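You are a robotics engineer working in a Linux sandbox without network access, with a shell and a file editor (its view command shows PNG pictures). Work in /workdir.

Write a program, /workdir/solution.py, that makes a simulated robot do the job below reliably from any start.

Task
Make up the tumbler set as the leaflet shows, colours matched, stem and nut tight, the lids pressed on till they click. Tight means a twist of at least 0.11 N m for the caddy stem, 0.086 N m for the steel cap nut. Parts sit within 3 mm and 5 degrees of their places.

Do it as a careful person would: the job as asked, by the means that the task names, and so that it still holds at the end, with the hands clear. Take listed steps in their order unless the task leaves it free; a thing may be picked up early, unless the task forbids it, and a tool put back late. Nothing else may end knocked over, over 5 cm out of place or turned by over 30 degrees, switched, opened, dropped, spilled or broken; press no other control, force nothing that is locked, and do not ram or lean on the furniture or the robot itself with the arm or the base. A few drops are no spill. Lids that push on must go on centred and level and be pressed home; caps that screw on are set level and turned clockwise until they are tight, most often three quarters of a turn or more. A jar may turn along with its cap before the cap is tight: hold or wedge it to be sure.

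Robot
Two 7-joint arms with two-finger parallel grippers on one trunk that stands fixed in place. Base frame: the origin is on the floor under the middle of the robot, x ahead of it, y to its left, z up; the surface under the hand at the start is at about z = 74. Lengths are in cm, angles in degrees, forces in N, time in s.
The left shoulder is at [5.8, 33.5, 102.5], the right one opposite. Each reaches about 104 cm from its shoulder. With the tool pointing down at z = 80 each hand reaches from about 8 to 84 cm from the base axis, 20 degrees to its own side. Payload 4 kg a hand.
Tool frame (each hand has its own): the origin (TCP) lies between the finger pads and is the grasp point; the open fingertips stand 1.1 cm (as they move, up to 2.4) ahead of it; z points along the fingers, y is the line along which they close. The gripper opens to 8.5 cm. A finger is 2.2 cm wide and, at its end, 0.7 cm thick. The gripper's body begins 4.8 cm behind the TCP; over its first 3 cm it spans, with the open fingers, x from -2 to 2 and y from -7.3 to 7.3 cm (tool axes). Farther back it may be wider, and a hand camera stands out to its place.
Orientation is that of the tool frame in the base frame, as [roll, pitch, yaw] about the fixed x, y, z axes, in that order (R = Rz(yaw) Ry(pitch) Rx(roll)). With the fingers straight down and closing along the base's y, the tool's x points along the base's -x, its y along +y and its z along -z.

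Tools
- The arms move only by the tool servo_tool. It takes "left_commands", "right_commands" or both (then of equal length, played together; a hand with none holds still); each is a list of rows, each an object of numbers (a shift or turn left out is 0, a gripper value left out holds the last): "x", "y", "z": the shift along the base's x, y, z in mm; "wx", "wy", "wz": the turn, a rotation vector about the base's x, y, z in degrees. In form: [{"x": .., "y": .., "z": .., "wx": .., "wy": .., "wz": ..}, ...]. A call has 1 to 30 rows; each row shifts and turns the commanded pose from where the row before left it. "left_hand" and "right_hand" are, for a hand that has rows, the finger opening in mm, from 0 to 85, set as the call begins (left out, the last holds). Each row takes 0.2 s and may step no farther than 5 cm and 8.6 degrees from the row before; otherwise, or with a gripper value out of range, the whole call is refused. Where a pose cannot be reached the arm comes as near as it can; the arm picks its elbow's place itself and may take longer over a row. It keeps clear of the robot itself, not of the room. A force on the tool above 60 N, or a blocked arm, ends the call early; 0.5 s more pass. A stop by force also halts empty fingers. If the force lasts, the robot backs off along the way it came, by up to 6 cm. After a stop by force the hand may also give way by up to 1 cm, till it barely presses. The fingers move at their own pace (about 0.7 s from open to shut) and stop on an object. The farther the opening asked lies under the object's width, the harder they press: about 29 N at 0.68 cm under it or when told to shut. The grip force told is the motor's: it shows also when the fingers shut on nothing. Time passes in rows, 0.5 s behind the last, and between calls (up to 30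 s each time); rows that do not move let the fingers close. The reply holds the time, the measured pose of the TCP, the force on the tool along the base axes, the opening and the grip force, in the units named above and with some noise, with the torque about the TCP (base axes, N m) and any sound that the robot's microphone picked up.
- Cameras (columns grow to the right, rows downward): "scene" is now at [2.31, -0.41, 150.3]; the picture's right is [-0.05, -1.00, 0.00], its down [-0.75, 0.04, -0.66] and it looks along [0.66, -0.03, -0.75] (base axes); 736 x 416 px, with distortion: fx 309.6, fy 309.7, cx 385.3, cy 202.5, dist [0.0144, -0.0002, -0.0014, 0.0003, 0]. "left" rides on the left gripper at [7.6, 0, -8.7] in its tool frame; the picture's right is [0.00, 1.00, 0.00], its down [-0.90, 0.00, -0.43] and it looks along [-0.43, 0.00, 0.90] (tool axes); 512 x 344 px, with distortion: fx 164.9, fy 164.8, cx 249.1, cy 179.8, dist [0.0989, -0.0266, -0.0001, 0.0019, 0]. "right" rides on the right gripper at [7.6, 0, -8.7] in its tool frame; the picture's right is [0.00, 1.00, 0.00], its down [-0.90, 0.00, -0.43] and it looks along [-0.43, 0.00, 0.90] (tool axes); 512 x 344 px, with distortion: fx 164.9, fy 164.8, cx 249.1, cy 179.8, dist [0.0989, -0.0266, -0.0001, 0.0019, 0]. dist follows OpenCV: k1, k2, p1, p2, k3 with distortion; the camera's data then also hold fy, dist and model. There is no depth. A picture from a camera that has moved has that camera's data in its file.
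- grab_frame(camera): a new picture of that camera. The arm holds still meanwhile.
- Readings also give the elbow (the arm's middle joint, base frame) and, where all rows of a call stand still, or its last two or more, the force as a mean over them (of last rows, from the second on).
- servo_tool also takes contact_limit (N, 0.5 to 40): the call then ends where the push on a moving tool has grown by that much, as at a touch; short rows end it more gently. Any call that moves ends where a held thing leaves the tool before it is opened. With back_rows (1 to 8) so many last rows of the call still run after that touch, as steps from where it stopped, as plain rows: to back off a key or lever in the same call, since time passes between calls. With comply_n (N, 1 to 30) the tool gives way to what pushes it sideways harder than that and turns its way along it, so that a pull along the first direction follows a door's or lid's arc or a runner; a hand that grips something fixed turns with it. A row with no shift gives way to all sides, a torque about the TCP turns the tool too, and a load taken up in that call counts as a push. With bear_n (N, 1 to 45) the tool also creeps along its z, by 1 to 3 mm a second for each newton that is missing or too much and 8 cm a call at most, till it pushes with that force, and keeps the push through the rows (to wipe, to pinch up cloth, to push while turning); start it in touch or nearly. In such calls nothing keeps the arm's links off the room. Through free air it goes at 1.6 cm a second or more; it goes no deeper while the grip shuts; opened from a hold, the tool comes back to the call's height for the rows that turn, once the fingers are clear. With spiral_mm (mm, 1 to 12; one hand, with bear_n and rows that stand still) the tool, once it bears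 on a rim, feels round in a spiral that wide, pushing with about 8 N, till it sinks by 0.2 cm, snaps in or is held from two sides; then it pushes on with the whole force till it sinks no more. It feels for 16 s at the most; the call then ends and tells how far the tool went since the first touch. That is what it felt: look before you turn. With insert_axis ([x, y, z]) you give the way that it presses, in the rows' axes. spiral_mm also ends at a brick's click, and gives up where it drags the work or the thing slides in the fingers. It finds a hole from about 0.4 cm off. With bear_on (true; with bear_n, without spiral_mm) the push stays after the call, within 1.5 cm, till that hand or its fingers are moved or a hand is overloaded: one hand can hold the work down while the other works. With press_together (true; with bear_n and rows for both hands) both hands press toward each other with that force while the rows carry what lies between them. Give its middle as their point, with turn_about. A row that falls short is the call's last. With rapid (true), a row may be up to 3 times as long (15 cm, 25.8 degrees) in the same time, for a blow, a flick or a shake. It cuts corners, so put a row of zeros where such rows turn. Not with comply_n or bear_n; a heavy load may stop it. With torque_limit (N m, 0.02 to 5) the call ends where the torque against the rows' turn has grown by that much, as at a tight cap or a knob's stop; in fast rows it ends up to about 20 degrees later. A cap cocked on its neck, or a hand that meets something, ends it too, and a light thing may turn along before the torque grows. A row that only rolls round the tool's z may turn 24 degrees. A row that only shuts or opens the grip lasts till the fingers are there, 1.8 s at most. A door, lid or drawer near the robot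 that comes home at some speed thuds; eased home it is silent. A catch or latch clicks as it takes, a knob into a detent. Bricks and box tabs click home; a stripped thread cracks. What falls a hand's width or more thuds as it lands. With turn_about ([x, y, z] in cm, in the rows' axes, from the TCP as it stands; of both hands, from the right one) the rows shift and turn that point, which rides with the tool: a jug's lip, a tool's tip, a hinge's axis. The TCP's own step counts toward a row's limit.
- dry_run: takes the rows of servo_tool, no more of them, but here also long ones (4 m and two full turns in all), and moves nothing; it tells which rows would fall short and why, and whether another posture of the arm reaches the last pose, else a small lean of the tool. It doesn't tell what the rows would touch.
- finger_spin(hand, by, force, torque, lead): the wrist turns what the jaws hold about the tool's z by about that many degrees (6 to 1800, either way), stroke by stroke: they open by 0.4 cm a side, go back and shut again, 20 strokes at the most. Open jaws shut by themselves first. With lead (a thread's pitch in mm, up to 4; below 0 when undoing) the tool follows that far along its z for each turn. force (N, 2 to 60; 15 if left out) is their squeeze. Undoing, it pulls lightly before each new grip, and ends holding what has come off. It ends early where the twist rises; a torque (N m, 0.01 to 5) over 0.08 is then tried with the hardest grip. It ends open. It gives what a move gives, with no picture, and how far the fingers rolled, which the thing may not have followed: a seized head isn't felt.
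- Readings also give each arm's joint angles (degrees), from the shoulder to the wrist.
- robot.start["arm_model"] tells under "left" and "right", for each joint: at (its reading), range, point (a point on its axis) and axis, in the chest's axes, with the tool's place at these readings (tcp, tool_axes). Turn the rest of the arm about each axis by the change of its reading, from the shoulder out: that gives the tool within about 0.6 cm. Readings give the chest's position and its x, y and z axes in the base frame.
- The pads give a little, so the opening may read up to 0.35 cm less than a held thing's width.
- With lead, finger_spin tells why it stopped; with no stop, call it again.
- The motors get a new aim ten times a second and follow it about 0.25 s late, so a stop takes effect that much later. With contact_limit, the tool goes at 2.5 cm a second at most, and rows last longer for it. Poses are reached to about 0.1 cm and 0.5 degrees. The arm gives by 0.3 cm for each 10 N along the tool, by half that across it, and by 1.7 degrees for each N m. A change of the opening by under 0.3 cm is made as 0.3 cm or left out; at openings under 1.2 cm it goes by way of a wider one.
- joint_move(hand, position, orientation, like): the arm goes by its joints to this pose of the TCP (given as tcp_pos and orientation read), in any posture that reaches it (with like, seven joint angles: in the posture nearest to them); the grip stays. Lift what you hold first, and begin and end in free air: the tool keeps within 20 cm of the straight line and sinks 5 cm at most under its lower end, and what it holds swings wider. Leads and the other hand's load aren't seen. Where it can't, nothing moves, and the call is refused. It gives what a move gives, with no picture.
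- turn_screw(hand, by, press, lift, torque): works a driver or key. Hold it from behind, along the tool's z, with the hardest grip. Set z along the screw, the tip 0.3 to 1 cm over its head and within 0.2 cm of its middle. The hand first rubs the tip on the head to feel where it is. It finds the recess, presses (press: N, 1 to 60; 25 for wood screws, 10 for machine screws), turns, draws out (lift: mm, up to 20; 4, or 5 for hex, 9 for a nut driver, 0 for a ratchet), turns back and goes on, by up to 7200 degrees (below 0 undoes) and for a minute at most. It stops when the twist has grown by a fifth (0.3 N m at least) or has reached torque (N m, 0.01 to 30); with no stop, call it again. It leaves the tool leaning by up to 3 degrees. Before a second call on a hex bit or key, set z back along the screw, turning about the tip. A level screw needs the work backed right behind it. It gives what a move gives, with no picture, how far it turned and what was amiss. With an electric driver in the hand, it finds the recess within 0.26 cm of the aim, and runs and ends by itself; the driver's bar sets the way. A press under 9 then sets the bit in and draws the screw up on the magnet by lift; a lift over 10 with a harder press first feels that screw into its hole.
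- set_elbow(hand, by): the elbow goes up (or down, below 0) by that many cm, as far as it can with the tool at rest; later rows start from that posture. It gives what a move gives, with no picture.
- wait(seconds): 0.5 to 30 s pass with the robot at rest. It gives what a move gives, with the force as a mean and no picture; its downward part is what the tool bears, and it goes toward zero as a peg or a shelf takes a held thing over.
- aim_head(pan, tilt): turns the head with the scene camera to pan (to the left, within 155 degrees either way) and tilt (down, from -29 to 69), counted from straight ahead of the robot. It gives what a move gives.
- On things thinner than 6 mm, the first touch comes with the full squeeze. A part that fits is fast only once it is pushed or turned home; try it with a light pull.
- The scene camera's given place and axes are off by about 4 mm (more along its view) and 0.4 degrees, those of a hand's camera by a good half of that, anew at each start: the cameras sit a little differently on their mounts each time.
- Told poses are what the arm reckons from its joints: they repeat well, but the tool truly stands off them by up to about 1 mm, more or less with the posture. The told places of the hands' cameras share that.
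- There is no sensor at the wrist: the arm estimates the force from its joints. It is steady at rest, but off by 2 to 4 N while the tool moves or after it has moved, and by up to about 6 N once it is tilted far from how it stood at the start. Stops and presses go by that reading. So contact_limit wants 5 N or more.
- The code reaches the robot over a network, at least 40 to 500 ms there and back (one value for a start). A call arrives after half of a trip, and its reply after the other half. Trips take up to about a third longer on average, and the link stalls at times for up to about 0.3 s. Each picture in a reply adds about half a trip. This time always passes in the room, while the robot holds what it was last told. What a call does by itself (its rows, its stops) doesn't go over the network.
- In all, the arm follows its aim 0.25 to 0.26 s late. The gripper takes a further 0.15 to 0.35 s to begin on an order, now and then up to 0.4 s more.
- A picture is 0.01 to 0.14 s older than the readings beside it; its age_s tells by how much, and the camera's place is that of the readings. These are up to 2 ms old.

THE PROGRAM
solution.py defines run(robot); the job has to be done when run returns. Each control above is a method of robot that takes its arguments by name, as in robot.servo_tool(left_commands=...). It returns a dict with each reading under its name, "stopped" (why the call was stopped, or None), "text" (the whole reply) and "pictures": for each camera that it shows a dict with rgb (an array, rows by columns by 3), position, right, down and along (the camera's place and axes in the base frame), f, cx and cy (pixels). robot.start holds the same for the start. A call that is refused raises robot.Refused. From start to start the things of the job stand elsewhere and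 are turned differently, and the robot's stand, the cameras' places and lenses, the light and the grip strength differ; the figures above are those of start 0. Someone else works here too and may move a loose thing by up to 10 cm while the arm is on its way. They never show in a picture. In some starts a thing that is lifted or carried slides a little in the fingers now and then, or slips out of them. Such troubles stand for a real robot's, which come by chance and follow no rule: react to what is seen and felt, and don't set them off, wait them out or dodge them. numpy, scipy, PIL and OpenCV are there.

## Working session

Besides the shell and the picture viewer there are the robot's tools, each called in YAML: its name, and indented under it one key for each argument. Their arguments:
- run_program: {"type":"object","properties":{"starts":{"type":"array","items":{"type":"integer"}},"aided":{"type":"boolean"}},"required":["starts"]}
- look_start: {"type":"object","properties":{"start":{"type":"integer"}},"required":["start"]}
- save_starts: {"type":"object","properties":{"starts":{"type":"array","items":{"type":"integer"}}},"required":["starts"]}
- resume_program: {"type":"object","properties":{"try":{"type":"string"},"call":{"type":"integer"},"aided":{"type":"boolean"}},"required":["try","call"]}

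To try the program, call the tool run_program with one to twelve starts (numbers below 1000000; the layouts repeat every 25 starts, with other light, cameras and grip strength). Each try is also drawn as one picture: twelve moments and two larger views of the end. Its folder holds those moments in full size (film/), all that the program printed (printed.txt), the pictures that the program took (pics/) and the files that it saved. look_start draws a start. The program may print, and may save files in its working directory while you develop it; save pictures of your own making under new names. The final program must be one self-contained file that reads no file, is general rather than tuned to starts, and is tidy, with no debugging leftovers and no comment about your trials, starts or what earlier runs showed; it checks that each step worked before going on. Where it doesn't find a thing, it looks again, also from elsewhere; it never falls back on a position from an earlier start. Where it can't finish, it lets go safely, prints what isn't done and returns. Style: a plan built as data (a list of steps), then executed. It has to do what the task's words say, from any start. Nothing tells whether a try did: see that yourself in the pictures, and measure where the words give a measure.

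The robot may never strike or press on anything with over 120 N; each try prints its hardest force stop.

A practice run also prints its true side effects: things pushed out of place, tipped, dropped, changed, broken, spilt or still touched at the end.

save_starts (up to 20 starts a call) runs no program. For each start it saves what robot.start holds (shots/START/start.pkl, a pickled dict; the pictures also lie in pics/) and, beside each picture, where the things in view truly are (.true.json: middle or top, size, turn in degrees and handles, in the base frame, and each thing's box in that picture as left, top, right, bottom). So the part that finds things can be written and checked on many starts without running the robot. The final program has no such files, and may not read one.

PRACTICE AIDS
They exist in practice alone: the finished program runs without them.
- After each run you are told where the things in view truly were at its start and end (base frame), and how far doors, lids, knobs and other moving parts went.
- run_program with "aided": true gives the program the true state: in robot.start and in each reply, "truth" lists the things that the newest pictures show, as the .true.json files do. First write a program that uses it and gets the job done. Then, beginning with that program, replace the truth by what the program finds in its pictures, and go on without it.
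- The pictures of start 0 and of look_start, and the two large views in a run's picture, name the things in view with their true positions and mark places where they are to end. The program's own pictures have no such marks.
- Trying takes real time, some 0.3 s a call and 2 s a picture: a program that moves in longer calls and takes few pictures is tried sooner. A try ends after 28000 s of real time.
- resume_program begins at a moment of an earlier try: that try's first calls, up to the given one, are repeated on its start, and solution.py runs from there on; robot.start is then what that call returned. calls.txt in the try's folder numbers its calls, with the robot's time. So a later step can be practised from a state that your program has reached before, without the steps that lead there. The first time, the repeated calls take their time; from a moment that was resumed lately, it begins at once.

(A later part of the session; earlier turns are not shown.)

```bash
cd /workdir && wc -l src/*.py && cat dev/build.sh && cat src/10_head.py
```

```text
   340 src/10_head.py
   528 src/20_vision.py
   293 src/30_arm.py
   131 src/40_room.py
   106 src/50_bench.py
   810 src/60_job.py
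    54 src/70_plan.py
  2262 total
#!/bin/bash
# usage: build.sh [tail files...]   (no tails: final build, LOG lines stripped)
cd /workdir
if [ $# -eq 0 ]; then cat src/[0-9]*.py | grep -v '^ *LOG(' > solution.py; else cat src/[0-9]*.py "$@" > solution.py; fi
python -m py_compile solution.py
"""Make up the tumbler set: stem, grip, nut, boots, tumblers, lids and straws, in the leaflet's order.

Lengths are in cm, angles in degrees, forces in N; places are in the base frame unless said otherwise.
"""
import math
from dataclasses import dataclass, field, replace
from functools import cache
from itertools import islice, permutations

import cv2
import numpy as np
from scipy.ndimage import binary_erosion, binary_fill_holes, gaussian_filter1d
from scipy.sparse.csgraph import dijkstra
from scipy.spatial.transform import Rotation

# ----------------------------------------------------------------------------------------------
# What the kit and the robot measure
# ----------------------------------------------------------------------------------------------

TABLE = 74.0
TABLE_FRONT = 45.0
TRAY_FLOOR = TABLE + 0.6
TRAY_RIM = TABLE + 1.25
TRAY_HALF = np.array([15.2, 14.2])
CADDY_TOP = TABLE + 2.2
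CADDY_HALF = 8.5
WELLS = 4.4 * np.array([[1, 1, 0], [1, -1, 0], [-1, -1, 0], [-1, 1, 0]])
RING_RADIUS = 3.17
STUD_HEIGHT = 1.1
COLOURS = ("purple", "green", "orange", "teal")
UP = np.array([0.0, 0.0, 1.0])


@dataclass(frozen=True)
class Shape:
    """A round part: its sections (radius, bottom, top) and the circles (radius, height) that show as edges.

    `bore` is the inner radius of a cup that is shallow enough for its floor to show.
    """
    sections: tuple
    circles: tuple = ()
    bore: float = 0.0

    @property
    def radius(self):
        return max(section[0] for section in self.sections)

    @property
    def height(self):
        return self.sections[-1][2]

    def resting(self, place, azimuth, tilt):
        """The pose in which the shape touches down on a place while it is tilted toward an azimuth."""
        rot = turn(UP * azimuth) @ turn([0, tilt, 0])
        axis = rot[:, 2]
        lowest = min(z * axis[2] - radius * flat(axis) for radius, *ends in self.sections for z in ends)
        return Pose(place - lowest * UP - axis * [1, 1, 0] * self.height / 2, rot)


SHAPES = {
    "stem": Shape(((0.88, 0, 15.0), (0.25, 15.0, 17.9)), ((0.88, 0), (0.88, 15.0), (0.22, 17.9))),
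    "grip": Shape(((2.2, 0, 1.8),), ((0.33, 0), (2.2, 0.06), (2.19, 1.78), (0.33, 1.78))),
    "nut": Shape(((0.93, 0, 1.25), (0.8, 1.25, 1.65)), ((0.95, 0), (0.81, 1.65))),
    "boot": Shape(((2.5, 0, 2.6),), ((2.5, 0.26), (2.48, 2.57), (2.13, 2.57), (2.12, 0.4)), bore=2.13),
    "tumbler": Shape(((2.1, 0, 9.5),), ((2.1, 0.3), (1.79, 9.47))),
    "lid": Shape(((1.75, 0, 0.7), (2.2, 0.7, 1.7)),
                 ((0.42, 0), (1.72, 0.03), (2.2, 0.83), (2.17, 1.68), (0.42, 1.68))),
    "straw": Shape(((0.4, 0, 11.6), (0.6, 11.6, 14.2)), ((0.4, 0), (0.6, 11.6), (0.6, 14.2), (0.3, 14.2))),
    "holder": Shape(((1.1, 0, 3.4),), ((1.1, 0), (1.1, 3.4))),
    "pin": Shape(((0.35, 0, 1.1),)),
}
CUPS = ("boot", "tumbler")
SNUG = ("boot", "tumbler", "lid")  # once fitted, these have so little play that they tell where the caddy is

# Hue, saturation and brightness (as a multiple of the table's) after white balance.
TINTS = {
    "purple": ((255, 305), (0.22, 2), (0.2, 9)),
    "green": ((78, 135), (0.22, 2), (0.2, 9)),
    "teal": ((158, 198), (0.24, 2), (0.2, 9)),
    "orange": ((12, 35), (0.56, 2), (0.3, 9)),
    "brown": ((8, 29), (0.28, 0.7), (0.25, 1.45)),
    "wood": ((29, 52), (0.26, 0.8), (0.5, 9)),
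}


class Trouble(Exception):
    """A step did not work out; it may be tried again."""


def turn(vector):
    """The rotation matrix of a rotation vector in degrees."""
    return Rotation.from_rotvec(vector, degrees=True).as_matrix()


def unit(vector):
    return vector / np.maximum(np.linalg.norm(vector, axis=-1, keepdims=True), 1e-9)


def angle_between(first, second):
    return math.degrees(math.acos(min(max(unit(first) @ unit(second), -1), 1)))


def bearing_of(vector):
    return math.degrees(math.atan2(vector[1], vector[0]))


def wrap(angle):
    return (angle + 180.0) % 360.0 - 180.0


def flat(vector):
    """The horizontal length of a vector, or of each of many."""
    return np.linalg.norm(np.asarray(vector)[..., :2], axis=-1)


def ring(count):
    """Horizontal unit vectors spread evenly round a circle."""
    angles = (np.arange(count) + 0.5) * 2 * math.pi / count
    return np.stack([np.cos(angles), np.sin(angles), np.zeros(count)], axis=1)


def grid(*axes):
    return np.stack(np.meshgrid(*axes, indexing="ij"), axis=-1).reshape(-1, len(axes))


def steps(half, step):
    """Evenly spaced values from about -half to half, zero among them."""
    count = int(round(half / step))
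    return np.arange(-count, count + 1) * step


def tip_reach(width):
    """How far the fingertips stand ahead of the TCP at an opening."""
    return 1.1 + 0.94 * (math.sqrt(5.715 ** 2 - (width / 2 - 0.5) ** 2) - 4.31)


def hand_boxes(width):
    """The gripper at an opening, as boxes (lower corner, upper corner) in the tool frame."""
    half, tip = width / 2, tip_reach(width)
    finger = [((-1.1, half, tip - 1.5), (1.1, half + 0.8, tip)),
              ((-1.1, half, tip - 3.8), (1.1, half + 1.2, tip - 1.5)),
              ((-1.8, half - 0.2, tip - 5.2), (1.8, half + 3.2, tip - 3.8)),
              ((-2.0, max(half - 1.6, 0), -7.8), (2.0, min(half + 4.4, 7.3), tip - 5.2))]
    mirrored = [((lo[0], -hi[1], lo[2]), (hi[0], -lo[1], hi[2])) for lo, hi in finger]
    body = [((-2.0, -3.6, -7.8), (2.0, 3.6, -4.8)),
            ((-2.0, -7.3, -10.3), (2.0, 7.3, -6.8)),
            ((-5.9, -2.3, -12.2), (-3.0, 2.3, -8.3)),
            ((-3.8, -2.2, -22.0), (3.8, 2.2, -10.2)),
            ((-2.2, -3.8, -22.0), (2.2, 3.8, -10.2)),
            ((-4.8, -6.0, -36.0), (4.8, 6.0, -21.0)),
            ((3.0, -4.7, -17.5), (8.5, 4.7, -13.5)),
            ((5.7, -2.3, -11.8), (10.4, 2.3, -7.8))]
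    return np.array(finger + mirrored + body, float)


@dataclass
class Pose:
    pos: np.ndarray
    rot: np.ndarray = field(default_factory=lambda: np.eye(3))

    @property
    def axis(self):
        return self.rot[:, 2]

    @property
    def tilt(self):
        return angle_between(self.axis, UP)

    @property
    def yaw(self):
        return bearing_of(self.rot[:, 0])

    def tilt_toward(self, azimuth):
        return math.degrees(math.atan2(self.axis @ turn(UP * azimuth)[:, 0], self.axis[2]))

    def place(self, local):
        return np.asarray(local, float) @ self.rot.T + self.pos

    def local(self, points):
        return (np.asarray(points, float) - self.pos) @ self.rot

    def inverse(self):
        return Pose(-self.pos @ self.rot, self.rot.T)

    def shifted(self, by):
        return Pose(self.pos + by, self.rot)

    def __matmul__(self, other):
        return Pose(self.place(other.pos), self.rot @ other.rot)


@dataclass(eq=False)
class Part:
    """A round part; its pose has the origin in the middle of its foot and z along its axis.

    In a grip, `squash` is the share of its width that is left along its y. It is taken to stand upright unless it has
    been `studied` from several sides.
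    """
    kind: str
    colour: str
    pose: Pose = None
    last_seen: np.ndarray = None
    squash: float = 1.0
    studied: bool = False
    clicked: bool = False

    @property
    def shape(self):
        return SHAPES[self.kind]

    @property
    def name(self):
        return f"{self.colour} {self.kind}" if self.colour in COLOURS else self.kind

    @property
    def middle(self):
        return self.pose.place(UP * self.shape.height / 2)

    @property
    def flipped(self):
        """Its pose, end for end."""
        return self.pose @ Pose(UP * self.shape.height, turn([180, 0, 0]))

    def lose(self):
        self.last_seen, self.pose, self.squash, self.studied = self.middle, None, 1.0, False

    def outline(self, eye):
        """Points on the edges that may show from the eye, and their tangents, in the part's frame."""
        points, tangents = [], []
        for radius, height in self.shape.circles:
            spokes = ring(max(12, int(radius * 24)))
            points.append(spokes * radius + UP * height)
            tangents.append(np.cross(UP, spokes))
        bearing = math.atan2(eye[1], eye[0])
        for radius, bottom, top in self.shape.sections:
            if flat(eye) > 1.2 * radius and top - bottom > 0.5:
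                heights = np.arange(bottom + 0.2, top - 0.1, 0.3)[:, None]
                for side in (-1, 1):
                    angle = bearing + side * math.acos(radius / flat(eye))
                    points.append(radius * np.array([math.cos(angle), math.sin(angle), 0]) + UP * heights)
                    tangents.append(UP + 0 * heights)
        points, tangents = np.concatenate(points), np.concatenate(tangents)
        shown = ~self.blocks(points, eye, -0.07)
        return points[shown] * [1, self.squash, 1], tangents[shown] * [1, self.squash, 1]

    def hulls(self, margin):
        """Sets of points whose convex hulls make up the part."""
        return [self.pose.place(np.concatenate([ring(16) * (radius + margin) + UP * z for z in (bottom, top)]))
                for radius, bottom, top in self.shape.sections]

    def skin(self):
        """Points spread over the part's surface."""
        return self.pose.place(np.concatenate([
            ring(max(3, int(radius * 8))) * radius + UP * z for radius, bottom, top in self.shape.sections
            for z in np.linspace(bottom, top, int((top - bottom) / 0.9) + 2)] + [[UP * self.shape.height]]))

    def blocks(self, points, eye, margin):
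        """Which of the points (in the part's frame) the part hides from the eye."""
        rays = eye - points
        rise = np.where(abs(rays[:, 2]) < 1e-6, 1e-6, rays[:, 2])
        nearest = -np.sum(points[:, :2] * rays[:, :2], axis=1) / np.maximum(flat(rays) ** 2, 1e-9)
        hidden = np.zeros(len(points), bool)
        for radius, bottom, top in self.shape.sections:
            ends = (np.array([[bottom - margin], [top + margin]]) - points[:, 2]) / rise
            first, last = np.maximum(ends.min(axis=0), 0), np.minimum(ends.max(axis=0), 1)
            closest = points + np.minimum(np.maximum(nearest, first), last)[:, None] * rays
            hidden |= (first < last) & (flat(closest) < radius + margin)
        if self.shape.bore and eye[2] > self.shape.height:
            mouth = points + rays * ((self.shape.height - points[:, 2]) / rise)[:, None]
            hidden &= (flat(points) > self.shape.bore) | (flat(mouth) > self.shape.bore - 0.1) | (points[:, 2] < 0.3)
        return hidden


@dataclass(eq=False)
class Caddy:
    """The wooden base and the parts that are fitted to it; its pose has the origin in the middle of its top."""
    pose: Pose
    colours: tuple = ()
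    parts: list = field(default_factory=list)
    missed: bool = False
    colour = "wood"

    @property
    def rings(self):
        return [Band(colour, self.pose.place(well + 2.85 * ring(24)), 0.0) for colour, well in zip(self.colours, WELLS)]

    def move_to(self, pose):
        change = pose @ self.pose.inverse()
        for part in self.parts:
            part.pose = change @ part.pose
        self.pose = pose

    def outline(self, eye):
        spokes = ring(48)
        points = [well + RING_RADIUS * spokes for well in WELLS]
        tangents = [np.cross(UP, spokes)] * len(WELLS)
        seats = [(part, self.pose.inverse() @ part.pose) for part in self.parts]
        for part, seat in seats:
            if part.kind in SNUG:
                own_points, own_tangents = part.outline(seat.local(eye))
                points.append(seat.place(own_points))
                tangents.append(own_tangents @ seat.rot.T)
        points, tangents = np.concatenate(points), np.concatenate(tangents)
        hidden = self.blocks(points, eye, -0.07)
        for part, seat in seats:
            hidden |= part.blocks(seat.local(points), seat.local(eye), -0.07 if part.kind in SNUG else 0.15)
        return points[~hidden], tangents[~hidden]

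    def hulls(self, margin):
        sides = np.linspace(-1, 1, 5) * (CADDY_HALF + margin)
        return [self.pose.place(grid(sides, sides, [TABLE - CADDY_TOP, 0]))]

    def skin(self):
        return self.pose.place([UP * STUD_HEIGHT])

    @staticmethod
    def blocks(points, eye, margin):
        """Which of the points (in the caddy's frame) lie under its top as seen from the eye."""
        crossing = points + (eye - points) * (-points[:, 2] / (eye[2] - points[:, 2]))[:, None]
        return (points[:, 2] < margin) & (abs(crossing[:, :2]).max(axis=1) < CADDY_HALF + margin)


@dataclass
class Band:
    """A narrow strip of one colour along some points, with a depth under them: a tray's rim or a well's ring."""
    colour: str
    points: np.ndarray
    depth: float

    def hulls(self, margin):
        sides = [-0.3 - margin, 0.3 + margin]
        return self.points[:, None] + grid(sides, sides, [-self.depth, 0])


def square_outline(half, step):
    """Points along the sides of a rectangle with these half lengths."""
    along_x, along_y = np.arange(-half[0], half[0], step), np.arange(-half[1], half[1], step)
    return np.concatenate([grid(along_x, [-half[1], half[1]], [0]), grid([-half[0], half[0]], along_y, [0])])
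```

```bash
cd /workdir && cat src/20_vision.py
```

```text
# ----------------------------------------------------------------------------------------------
# Pictures
# ----------------------------------------------------------------------------------------------

class View:
    """One picture with its camera. `mount` corrects the told camera pose; `hand` is (tool pose, opening)."""

    def __init__(self, picture, mount=None, hand=None, balance=None):
        self.image = picture["rgb"].astype(np.float32)
        left, _, right = np.linalg.svd(np.array([picture["right"], picture["down"], picture["along"]], float).T)
        self.told = Pose(np.array(picture["position"], float), left @ right)
        self.pose = self.told @ mount if mount else self.told
        self.focal = np.array([picture["f"], picture.get("fy", picture["f"])])
        self.centre = np.array([picture["cx"], picture["cy"]])
        self.lens = np.array(picture.get("dist", np.zeros(5)), float)
        self.hand = hand
        self.smooth = cv2.GaussianBlur(self.image, (0, 0), 0.7)
        greys = self.read(self.smooth, grid(np.arange(46.0, 84), np.arange(-55.0, 50), [TABLE]))
        greys = greys[(greys.min(axis=1) > 45) & (np.ptp(greys, axis=1) < 0.3 * greys.max(axis=1))]
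        if len(greys) < 20:
            greys = np.full((1, 3), 120.0)
        self.balance = np.median(greys / greys.mean(axis=1, keepdims=True), axis=0) if balance is None else balance
        self.hsv = cv2.cvtColor((self.smooth / self.balance / np.median(greys)).astype(np.float32), cv2.COLOR_RGB2HSV)
        soft = cv2.GaussianBlur(self.image, (0, 0), 1.0)
        self.slopes = [cv2.Sobel(soft, cv2.CV_32F, 1 - k, k, scale=0.125) for k in (0, 1)]

    @property
    def eye(self):
        return self.pose.pos

    def project(self, points):
        """The pixels of points; those far outside the lens's field land outside the picture."""
        local = self.pose.local(points)
        plane = local[..., :2] / np.maximum(local[..., 2:], 1e-3)
        x, y = plane[..., 0], plane[..., 1]
        square = np.minimum(x * x + y * y, 3.6)
        k1, k2, p1, p2, k3 = self.lens
        radial = 1 + square * (k1 + square * (k2 + square * k3))
        tangential = np.stack([2 * p1 * x * y + p2 * (square + 2 * x * x),
                               2 * p2 * x * y + p1 * (square + 2 * y * y)], axis=-1)
        bent = plane * radial[..., None] + np.where(square[..., None] < 3.6, tangential, 0)
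        return np.clip(bent * self.focal + self.centre, -1e4, 1e4)

    @staticmethod
    def sample(image, pixels, method=cv2.INTER_LINEAR):
        """The image's values at an array of pixels."""
        listed = np.asarray(pixels, np.float32).reshape(-1, 2)
        padded = np.concatenate([listed, np.zeros((1024 - len(listed) % 1024, 2), np.float32)])
        values = cv2.remap(image, padded.reshape(-1, 1024, 2), None, method)
        return values.reshape(-1, *image.shape[2:])[:len(listed)].reshape(pixels.shape[:-1] + image.shape[2:])

    def read(self, image, points):
        return self.sample(image, self.project(points))

    def tint(self, colour):
        """For each pixel, from 0 to 1, how well it has that colour."""
        share = np.ones(self.hsv.shape[:2], np.float32)
        for channel, ((low, high), ramp) in enumerate(zip(TINTS[colour], (5.0, 0.1, 0.15))):
            value = self.hsv[..., channel]
            share *= np.clip(np.minimum(value - low, high - value) / ramp + 0.5, 0, 1)
        return share

    def shows(self, points, others=(), margin=0.15):
        """Which of the points lie in the picture, hidden neither by the gripper nor by the other things."""
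        listed = points.reshape(-1, 3)
        pixels = self.project(listed)
        shown = np.all((pixels > 3) & (pixels < np.array(self.image.shape[1::-1]) - 4), axis=1)
        if self.hand:
            tool, width = self.hand
            eye = tool.local(self.eye)
            rays = tool.local(listed) - eye
            rays = np.where(abs(rays) < 1e-6, 1e-6, rays)
            for low, high in hand_boxes(width)[:-3]:
                first, second = (low - 0.08 - eye) / rays, (high + 0.08 - eye) / rays
                enter, leave = np.minimum(first, second).max(axis=1), np.maximum(first, second).min(axis=1)
                shown &= ~((enter < leave) & (enter < 1.05) & (leave > 0))
        for other in others:
            shown &= ~other.blocks(other.pose.local(listed), other.pose.local(self.eye), margin)
        return shown.reshape(points.shape[:-1])

    def unexplained(self, others, margin=0.3):
        """For each pixel, 1 where it shows neither the gripper nor one of the other things."""
        hulls = [hull for other in others for hull in other.hulls(margin)]
        if self.hand:
            tool, width = self.hand
            hulls += [tool.place(grid(*np.linspace(low - 0.1, high + 0.1, 4).T))
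                      for low, high in hand_boxes(width)[:-5]]
        mask = np.ones(self.image.shape[:2], np.float32)
        for hull in hulls:
            hull = hull[self.pose.local(hull)[:, 2] > 1.0]
            if len(hull) > 2:
                cv2.fillConvexPoly(mask, cv2.convexHull(np.rint(self.project(hull)).astype(np.int32)), 0.0)
        return mask

    def edges(self, thing, pose, others):
        """The visible outline of a thing: points in its own frame, their pixels and the normals there."""
        points, tangents = thing.outline(pose.local(self.eye))
        shown = self.shows(pose.place(points), others)
        points, tangents = points[shown], tangents[shown]
        pixels = self.project(pose.place(points))
        along = unit(self.project(pose.place(points + 0.01 * tangents)) - pixels)
        return points, pixels, along[:, ::-1] * [1, -1]

    def edge_strength(self, pixels, normals):
        """From 0 to 1, how strong an edge runs through each pixel, across its normal."""
        across = sum(self.sample(slope, pixels) * normals[..., k:k + 1] for k, slope in enumerate(self.slopes))
        strength = np.linalg.norm(across, axis=-1)
        return strength / (strength + 14.0)

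    def trace(self, pixels, normals, reach):
        """The strongest edge within reach of each pixel along its normal: where it is, and a weight for it."""
        offsets = steps(reach + 1.5, 0.25)
        profiles = self.sample(self.image, pixels[:, None] + offsets[:, None] * normals[:, None], cv2.INTER_CUBIC)
        slope = 4 * np.linalg.norm(gaussian_filter1d(profiles, 2.4, axis=1, order=1, mode="nearest"), axis=2)
        before, middle, after = slope[:, :-2], slope[:, 1:-1], slope[:, 2:]
        offsets = offsets[1:-1]
        peaks = (middle > before) & (middle >= after) & (abs(offsets) <= reach)
        merit = peaks * middle * np.exp(-0.5 * (offsets / reach) ** 2)
        best = (np.arange(len(pixels)), merit.argmax(axis=1))
        bend = np.minimum(before[best] - 2 * middle[best] + after[best], -1e-6)
        found = offsets[best[1]] + np.clip(0.125 * (before[best] - after[best]) / bend, -0.25, 0.25)
        return pixels + found[:, None] * normals, np.clip((middle[best] - 5) / 20, 0, 1) * peaks[best]


# ----------------------------------------------------------------------------------------------
# Measuring things by their edges
# ----------------------------------------------------------------------------------------------

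@dataclass
class Freedom:
    """How a pose may change: about a pivot in the thing, by shifts and turns along `axes`, with these spreads."""
    spread: tuple
    axes: np.ndarray = field(default_factory=lambda: np.eye(3))
    pivot: np.ndarray = field(default_factory=lambda: np.zeros(3))

    def apply(self, pose, change):
        rot = turn(self.axes @ change[3:]) @ pose.rot
        return Pose(pose.place(self.pivot) + self.axes @ change[:3] - rot @ self.pivot, rot)


STANDING = Freedom((2, 2, 0.001, 0.001, 0.001, 0.001))
LYING_FLAT = Freedom((2, 2, 0.001, 0.001, 0.001, 10))


@dataclass
class Fit:
    """A measured pose, with the share of the visible outline that lies on edges and how many points that has."""
    pose: Pose
    support: float
    points: int

    @property
    def good(self):
        return self.support > 0.45 and self.points >= 20


def best_match(views, thing, pose, changes, freedom=STANDING, others=()):
    """Of the given changes to a pose, the pose whose outline lies best on edges, and how well."""
    turns = Rotation.from_rotvec(changes[:, 3:] @ freedom.axes.T, degrees=True).as_matrix()
    total, count = np.zeros(len(changes)), 0
    for view in views:
        points, _, normals = view.edges(thing, pose, others)
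        arms = (points - freedom.pivot) @ pose.rot.T
        moved = arms @ turns.transpose(0, 2, 1) + (pose.place(freedom.pivot) + changes[:, :3] @ freedom.axes.T)[:, None]
        total += view.edge_strength(view.project(moved), normals).sum(axis=1)
        count += len(points)
    return freedom.apply(pose, changes[total.argmax()]), total.max() / max(count, 1)


def solve(misfit, weights, values, spread, rounds=4):
    """Robust least squares of misfits in pixels, with values that are expected near zero."""
    for _ in range(rounds):
        now = misfit(values)
        slopes = np.stack([(misfit(values + 1e-3 * step) - now) / 1e-3 for step in np.eye(len(values))], axis=1)
        trust = weights / (1 + (now / 0.5) ** 2)
        values = values - np.linalg.solve(slopes.T @ (slopes * trust[:, None]) + np.diag(spread ** -2.0),
                                          slopes.T @ (now * trust) + values / spread ** 2)
    return values


class Tracing:
    """The edges that were found near a thing's outline in each of some views, at a pose for each."""

    def __init__(self, views, poses, thing, others, reach):
        self.views, self.outlines, weights = views, [], []
        for view, pose in zip(views, poses):
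            points, pixels, normals = view.edges(thing, pose, others)
            found, weight = view.trace(pixels, normals, reach)
            self.outlines.append((points, found, normals))
            weights.append(weight)
        self.weights = np.concatenate(weights)

    def misfit(self, pose):
        return np.concatenate([np.sum((view.project(pose.place(points)) - found) * normals, axis=1)
                               for view, (points, found, normals) in zip(self.views, self.outlines)])

    def fit(self, pose):
        on_edges = (abs(self.misfit(pose)) < 0.8) & (self.weights > 0.1)
        return Fit(pose, float(on_edges.sum() / max(len(on_edges), 1)), len(on_edges))


def measure(views, thing, start, freedom=STANDING, others=(), search=0.0):
    """Fit a thing's outline to the edges in the views, starting within `search` of a pose."""
    if search:
        near = steps(search, max(0.08, search / 12))
        start = best_match(views, thing, start, grid(near, near, [0], [0], [0], [0]), STANDING, others)[0]
    values = np.zeros(6)
    for reach in (2.5, 1.5, 1.25):
        tracing = Tracing(views, [freedom.apply(start, values)] * len(views), thing, others, reach)
        values = solve(lambda trial: tracing.misfit(freedom.apply(start, trial)), tracing.weights, values,
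                       np.array(freedom.spread, float))
    return tracing.fit(freedom.apply(start, values))


def measure_mount(views, caddy):
    """Fit the caddy's pose together with the mount of the camera that took the views, which they take on."""
    def pose_for(values):
        for view in views:
            view.pose = view.told @ Pose(values[6:9], turn(values[9:]))
        return LYING_FLAT.apply(caddy.pose, values[:6])

    def pose_in(view):
        pose = caddy.pose
        for shift, step, lift, swing in ((2.4, 0.2, steps(1.2, 0.3), [0]), (0.4, 0.1, steps(0.4, 0.2), steps(3, 1))):
            near = steps(shift, step)
            pose = best_match([view], caddy, pose, grid(near, near, lift, [0], [0], swing))[0]
        return measure([view], caddy, pose, Freedom((2, 2, 0.5, 0.5, 0.5, 10))).pose

    poses = [pose_in(view) for view in views]
    values, spread = np.zeros(12), np.array((2, 2, 0.05, 0.05, 0.05, 10) + (0.3, 0.3, 0.5) + (0.4,) * 3)
    for _ in range(3):
        tracing = Tracing(views, poses, caddy, (), 1.5)
        values = solve(lambda trial: tracing.misfit(pose_for(trial)), tracing.weights, values, spread, 8)
        poses = [pose_for(values)] * len(views)
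    return tracing.fit(poses[0])


# ----------------------------------------------------------------------------------------------
# Finding things by their colour and size
# ----------------------------------------------------------------------------------------------

WORK_AREA = (np.arange(44.0, 88.0, 0.4), np.arange(-70.0, 62.0, 0.4))


def from_above(view, layer, height):
    """A map of the work area at a height, read from a layer of the picture."""
    return view.read(layer.astype(np.float32), grid(*WORK_AREA, [height])).reshape(len(WORK_AREA[0]), -1)


def find_square(chart, inside, outside, height, yaws):
    """The level pose at which the chart is high at the inside points and low at the outside points, and its score."""
    size = int(np.linalg.norm(outside, axis=1).max() / 0.4) + 2
    best = (None, 0.0)
    for yaw in yaws:
        kernel = np.zeros((2 * size + 1, 2 * size + 1), np.float32)
        for points, sign in ((inside, 1.0), (outside, -1.0)):
            cells = np.rint((points @ turn(UP * yaw).T)[:, :2] / 0.4).astype(int) + size
            np.add.at(kernel, tuple(cells.T), sign / len(points))
        score = cv2.filter2D(chart, -1, kernel, borderType=cv2.BORDER_CONSTANT)
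        row, column = np.unravel_index(score.argmax(), score.shape)
        if score.max() > best[1]:
            best = (Pose(np.array([WORK_AREA[0][row], WORK_AREA[1][column], height]), turn(UP * yaw)), score.max())
    return best


def find_caddy(view):
    """The caddy, or None."""
    wood = from_above(view, np.maximum(view.tint("wood"), view.tint("orange")), CADDY_TOP)
    pose, score = find_square(wood, square_outline([8.0, 8.0], 0.2), square_outline([10.0, 9.4], 0.2), CADDY_TOP,
                              steps(44, 2))
    if score < 0.4:
        return None
    caddy = Caddy(pose)
    near = steps(1.4, 0.2)
    pose = best_match([view], caddy, pose, grid(near, near, [0], [0], [0], steps(4, 2)))[0]
    caddy.pose = measure([view], caddy, pose, LYING_FLAT).pose
    return caddy


def ring_colours(view, caddy):
    """The colour of each well's ring: the four colours dealt out so that they suit the picture best."""
    shades = np.array([np.median(view.read(view.image, caddy.pose.place(well + 2.92 * ring(36))), axis=0)
                       for well in WELLS]) / view.balance
    shades = np.log(shades / shades.mean(axis=1, keepdims=True))
    looks = {"purple": (0.2, -0.8, 0.6), "green": (-0.1, 0.7, -0.6), "orange": (0.7, 0.0, -0.7),
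             "teal": (-0.8, 0.3, 0.5)}
    return max(permutations(COLOURS), key=lambda order: np.sum(shades * [looks[colour] for colour in order]))


def find_tray(view, caddy, outward):
    """The pose of the tray to the left (1) or right (-1) of the caddy, known by its thin wooden rim, or None."""
    red, _, blue = (view.smooth / view.balance).transpose(2, 0, 1)
    warmth = from_above(view, (red - blue) / (red + blue + 20), TRAY_RIM)
    lines = np.clip(cv2.morphologyEx(warmth, cv2.MORPH_TOPHAT, np.ones((5, 5))) / 0.1, 0, 1)
    lines *= from_above(view, view.unexplained([caddy]), TRAY_RIM) * (outward * (WORK_AREA[1] - caddy.pose.pos[1]) > 0)
    outside = np.concatenate([square_outline(TRAY_HALF + gap, 0.2) for gap in (-1.4, 1.4)])
    pose, score = find_square(lines.astype(np.float32), square_outline(TRAY_HALF, 0.2), outside, TRAY_RIM, steps(20, 1))
    return pose if score > 0.25 else None


def floor_at(places, trays):
    """The height of the tray or table under each place."""
    heights = np.full(len(places), TABLE)
    for tray in trays:
        heights[np.all(abs(tray.local(places)[:, :2]) < TRAY_HALF, axis=1)] = TRAY_FLOOR
    return heights


def probes(kind):
    """Points (away from the camera, sideways, up) of a standing part: in its colour, beside it, and in its hole."""
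    radius, bottom, top = max(SHAPES[kind].sections)
    tall = top - bottom > 3
    heights = np.linspace(bottom + 0.3, top - (2.6 if kind == "tumbler" else 0.3), 8 if tall else 2)
    arc = ring(16)
    near, far = arc[arc[:, 0] < 0], arc[arc[:, 0] > 0]
    inside = [near[1:-1] * (radius - 0.3) + UP * height for height in heights]
    beside = [grid([0], [-radius - 0.5, radius + 0.5], heights), near * (radius + 0.5) + UP * bottom]
    hole = np.zeros((0, 3))
    if kind == "tumbler":
        hole = arc * 1.2 + UP * top
    else:
        inside.append(arc * (radius - 0.3) + UP * top)
        beside.append(far * (radius + 0.5) + UP * top)
    if kind in ("lid", "grip"):
        hole = arc[::4] * 0.12 + UP * (top - 0.1)
    if kind == "boot":
        inside.append(arc * 0.4 + UP * top)
    return np.concatenate(inside), np.concatenate(beside), hole


def glint(view, feet, free):
    """For each foot place, how much it looks like bare steel: a grey highlight, darker all round; NaN if hidden."""
    top = feet + UP * (SHAPES["nut"].height - 0.4)
    layers = np.dstack([view.hsv[..., 2], view.hsv[..., 1], free])
    middle, around = view.read(layers, top), view.read(layers, top[:, None] + 0.85 * ring(10))
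    contrast = (middle[:, 0] - around[..., 0].max(axis=1)) / np.maximum(middle[:, 0], 0.3)
    grey = np.clip((0.42 - np.maximum(middle[:, 1], np.median(around[..., 1], axis=1))) / 0.12, 0, 1)
    shown = (middle[:, 2] > 0.9) & (around[..., 2].mean(axis=1) > 0.75)
    return np.where(shown, np.clip(contrast / 0.25, 0, 1.5) * grey, np.nan)


def likeness(view, part, feet, free):
    """For each foot place, how much the free pixels look like the part standing there; NaN where it is hidden."""
    if part.kind == "nut":
        return glint(view, feet, free)
    away = unit((feet - view.eye) * [1, 1, 0])
    frames = np.stack([away, np.cross(UP, away), UP + 0 * away], axis=1)
    layers = np.dstack([view.tint(part.colour) * free, view.hsv[..., 2] * free, free])

    def means(points):
        tint, bright, share = view.read(layers, feet[:, None] + points @ frames).mean(axis=1).T
        return tint / np.maximum(share, 0.01), bright / np.maximum(share, 0.01), share

    inside, beside, hole = probes(part.kind)
    filled, bright, share = means(inside)
    score = filled - 0.7 * means(beside)[0]
    if part.kind == "tumbler":
        _, in_mouth, mouth_share = means(hole)
        score = np.minimum(score / 0.85, 1) * (0.4 + 0.6 * np.clip((0.7 - in_mouth) / 0.4, 0, 1))
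        share = np.minimum(2 * share, mouth_share)
    elif hole.size:
        score *= 0.8 + 0.2 * np.clip(2.5 * (1 - means(hole)[1] / np.maximum(bright, 0.01)), 0, 1)
    return np.where(share > 0.4, score * np.minimum(0.7 + 0.4 * share, 1), np.nan)


def spot(view, part, trays, others, around=None, within=1.2):
    """The pose where the standing part shows best, anywhere or around a place, and its score (NaN if hidden)."""
    free = view.unexplained(others)
    if around is None:
        feet = grid(*WORK_AREA, [TABLE])
    else:
        near = steps(within, 0.2 if within < 3 else 0.3)
        feet = grid(near, near, [0]) + around
    feet[:, 2] = floor_at(feet, trays)
    if len(feet) > 1000 and part.colour in TINTS:
        tint = cv2.blur(view.tint(part.colour) * free, (5, 5))
        _, bottom, top = max(part.shape.sections)
        feet = feet[np.mean([view.read(tint, feet + UP * z) for z in np.linspace(bottom, top, 5)], axis=0) > 0.15]
    elif len(feet) <= 1000 and np.mean(np.isnan(likeness(view, part, feet[::7], free))) > 0.3:
        return None, math.nan
    scores = likeness(view, part, feet, free) if len(feet) else np.array([np.nan])
    if np.all(np.isnan(scores)):
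        return None, math.nan
    return Pose(feet[np.nanargmax(scores)]), float(np.nanmax(scores))


def spot_all(view, parts, trays, others):
    """Find standing parts anywhere in a view, the clearest first; sets their poses and returns those found."""
    found = []
    for needed in (0.85, 0.72, 0.55):
        for part in parts:
            if part not in found:
                pose, score = spot(view, part, trays, list(others) + found)
                if score > needed:
                    part.pose = pose
                    found.append(part)
    return found


# ----------------------------------------------------------------------------------------------
# Finding things that lie in any way
# ----------------------------------------------------------------------------------------------

def colour_chart(view, part, others):
    """For each pixel, how well it has the part's colour, unless one of the other things accounts for that."""
    if part.colour == "steel":
        bright = np.clip(100 * view.hsv[..., 2], 0, 255).astype(np.uint8)
        ground = cv2.medianBlur(bright, 31).astype(np.float32)
        tint = np.clip((abs(bright - ground) / (ground + 10) - 0.12) / 0.12, 0, 1) * (view.hsv[..., 1] < 0.45)
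    else:
        tint = view.tint(part.colour)
        others = [other for other in others
                  if other.colour == part.colour or {other.colour, part.colour} == {"wood", "brown"}]
    chart = cv2.morphologyEx(tint * view.unexplained(others), cv2.MORPH_CLOSE, np.ones((5, 5)))
    return np.maximum(chart, binary_erosion(binary_fill_holes(chart > 0.5)))


def patches(view, part, others):
    """The places that have much of the part's colour to spare, those near where it was last seen first."""
    places = grid(*WORK_AREA, [TRAY_RIM])
    chart = from_above(view, colour_chart(view, part, others), TRAY_RIM + 0.5)
    amount = cv2.GaussianBlur(chart, (0, 0), 1.0 + part.shape.radius).ravel() * (places[:, 0] < 84)
    if part.last_seen is not None:
        amount *= 1 - flat(places - part.last_seen) / 80
    while amount.max() > 0.25:
        place = places[amount.argmax()]
        amount[flat(places - place) < 3 + part.shape.height / 2] = 0
        yield place


def frames_along(axes):
    """For each unit vector, a rotation matrix that has it as its z."""
    across = unit(np.cross([0.36, 0.48, 0.8], axes))
    return np.stack([np.cross(across, axes), across, axes], axis=-1)


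def coloured_faces(part):
    """The height of the middle of a part's coloured body; points on that, from there, and their areas as normals."""
    radius, bottom, top = max(part.shape.sections, key=lambda section: section[0] * (section[2] - section[1]))
    if part.kind == "tumbler":
        bottom, top = bottom + 0.3, top - 0.6
    half, levels = (top - bottom) / 2, math.ceil(2 * math.sqrt((top - bottom) / radius))
    spokes = ring(20)
    points = [spokes * radius + UP * half * level for level in (2 * np.arange(levels) + 1) / levels - 1]
    areas = [spokes * radius * 2 * half / levels] * levels
    for end, share in () if part.kind == "tumbler" else grid([-1, 1], [0.41, 0.71, 0.91]):
        points.append(spokes * radius * share + UP * end * half)
        areas.append(0 * spokes + UP * end * radius ** 2 / 6)
    return bottom + half, np.concatenate(points), np.concatenate(areas)


def poses_by_colour(views, part, others, around):
    """A few unlike poses near a place in which the part covers most of its colour and least else, each either way up.

    Random poses are bred from the best so far of each slant.
    """
    random, reach = np.random.default_rng(0), max(part.shape.radius, part.shape.height / 2)
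    height, points, areas = coloured_faces(part)
    slants = unit(np.concatenate([[UP], ring(6) + UP * 1.7, ring(10) + UP * 0.6, ring(12)[:6]]))
    votes = []
    for view in views:
        chart = colour_chart(view, part, others)
        votes.append(cv2.GaussianBlur(chart - (1 - chart) * (0.3 + 0.7 * view.unexplained(others)), (0, 0), 1.5))

    def cover(middles, axes):
        frames, total = frames_along(axes).transpose(0, 2, 1), 0.0
        placed, facing = middles[:, None] + points @ frames, areas @ frames
        for view, vote in zip(views, votes):
            rays = view.eye - placed
            shown = np.maximum(np.sum(facing * rays, axis=2), 0) / np.linalg.norm(rays, axis=2) ** 3
            total += np.sum(shown * view.read(vote, placed), axis=1)
        return total

    axes = unit(random.normal(size=(6000, 3)) * np.array([[1, 1, 1], [1, 1, 0], [0.1, 0.1, 1]])[np.arange(6000) % 3])
    middles = around + random.normal(0, 1, axes.shape) * [1 + reach / 2, 1 + reach / 2, 0.7]
    middles[:, 2] += height * abs(axes[:, 2]) + part.shape.radius * flat(axes)
    for scatter in (1.0, 0.7, 0.5, 0.35, 0.25, 0.18, 0.12, 0.08, 0.0):
        order = np.argsort(-cover(middles, axes))
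        firsts = np.sort(np.unique(abs(axes[order] @ slants.T).argmax(axis=1), return_index=True)[1])
        best = np.repeat(order[np.r_[firsts[:12], :6]], 80) if scatter else order[firsts[:3]]
        middles = middles[best] + random.normal(0, scatter, (len(best), 3))
        axes = unit(axes[best] + random.normal(0, 0.8 * scatter / reach, (len(best), 3)))
    return [Pose(middle - height * axis, frames_along(axis))
            for middle, along in zip(middles, axes) for axis in (along, -along)]


def measure_anyhow(views, part, poses, others):
    """The best fit of a part's outline from any of some rough poses."""
    random, pivot = np.random.default_rng(0), UP * part.shape.height / 2
    swing, fits = 25 / max(pivot[2], part.shape.radius), []
    for pose in poses:
        for scale in (1.0, 0.4):
            freedom = Freedom((0.5, 0.5, 0.5, swing, swing, 0.001), pose.rot, pivot)
            changes = random.normal(size=(1500, 6)) * freedom.spread * scale / 2
            pose = best_match(views, part, pose, changes, freedom, others)[0]
        fits.append(measure(views, part, pose, freedom, others))
        LOG("   any", fits[-1].pose.place(pivot), fits[-1].pose.axis, round(fits[-1].support, 2), fits[-1].points)
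    return max(fits, key=lambda fit: fit.points * (fit.support - 0.45))


def end_facing(view, part):
    """The end of a part that a view looks at (1 for its top, -1 for its foot), its middle, and how squarely it does."""
    end = 1 if (view.eye - part.middle) @ part.pose.axis > 0 else -1
    middle = part.middle + end * part.pose.axis * part.shape.height / 2
    return end, middle, end * unit(view.eye - middle) @ part.pose.axis


def top_is_open(views, part, others):
    """The evidence that a cup's mouth is where its pose has it: a mouth is darker than its rim, a bottom is not."""
    evidence, radius = 0.0, part.shape.radius
    inside = np.concatenate([ring(16) * share * radius for share in (0.2, 0.4, 0.55, 0.7)])
    for view in views:
        end, middle, squarely = end_facing(view, part)
        hollow, rim = (middle + points @ part.pose.rot.T for points in (inside, ring(32) * (radius - 0.2)))
        hollow, rim = (view.read(view.hsv[..., 2], points)[view.shows(points, others)] for points in (hollow, rim))
        if squarely > 0.25 and len(hollow) > 32 and len(rim) > 12:
            evidence += end * squarely ** 2 * np.clip(0.62 - np.percentile(hollow, 12) / np.median(rim), -0.3, 0.3)
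    return evidence


def colour_share(view, part, others):
    """How much of the part's body, as far as that would show, has its colour; NaN if next to nothing would show."""
    height, points, areas = coloured_faces(part)
    points = part.pose.place(points + UP * height)
    weights = np.maximum(np.sum(areas @ part.pose.rot.T * unit(view.eye - points), axis=1), 0) * view.shows(points, others)
    if weights.sum() < 0.8:
        return math.nan
    return np.average(view.read(colour_chart(view, part, []), points), weights=weights)
```

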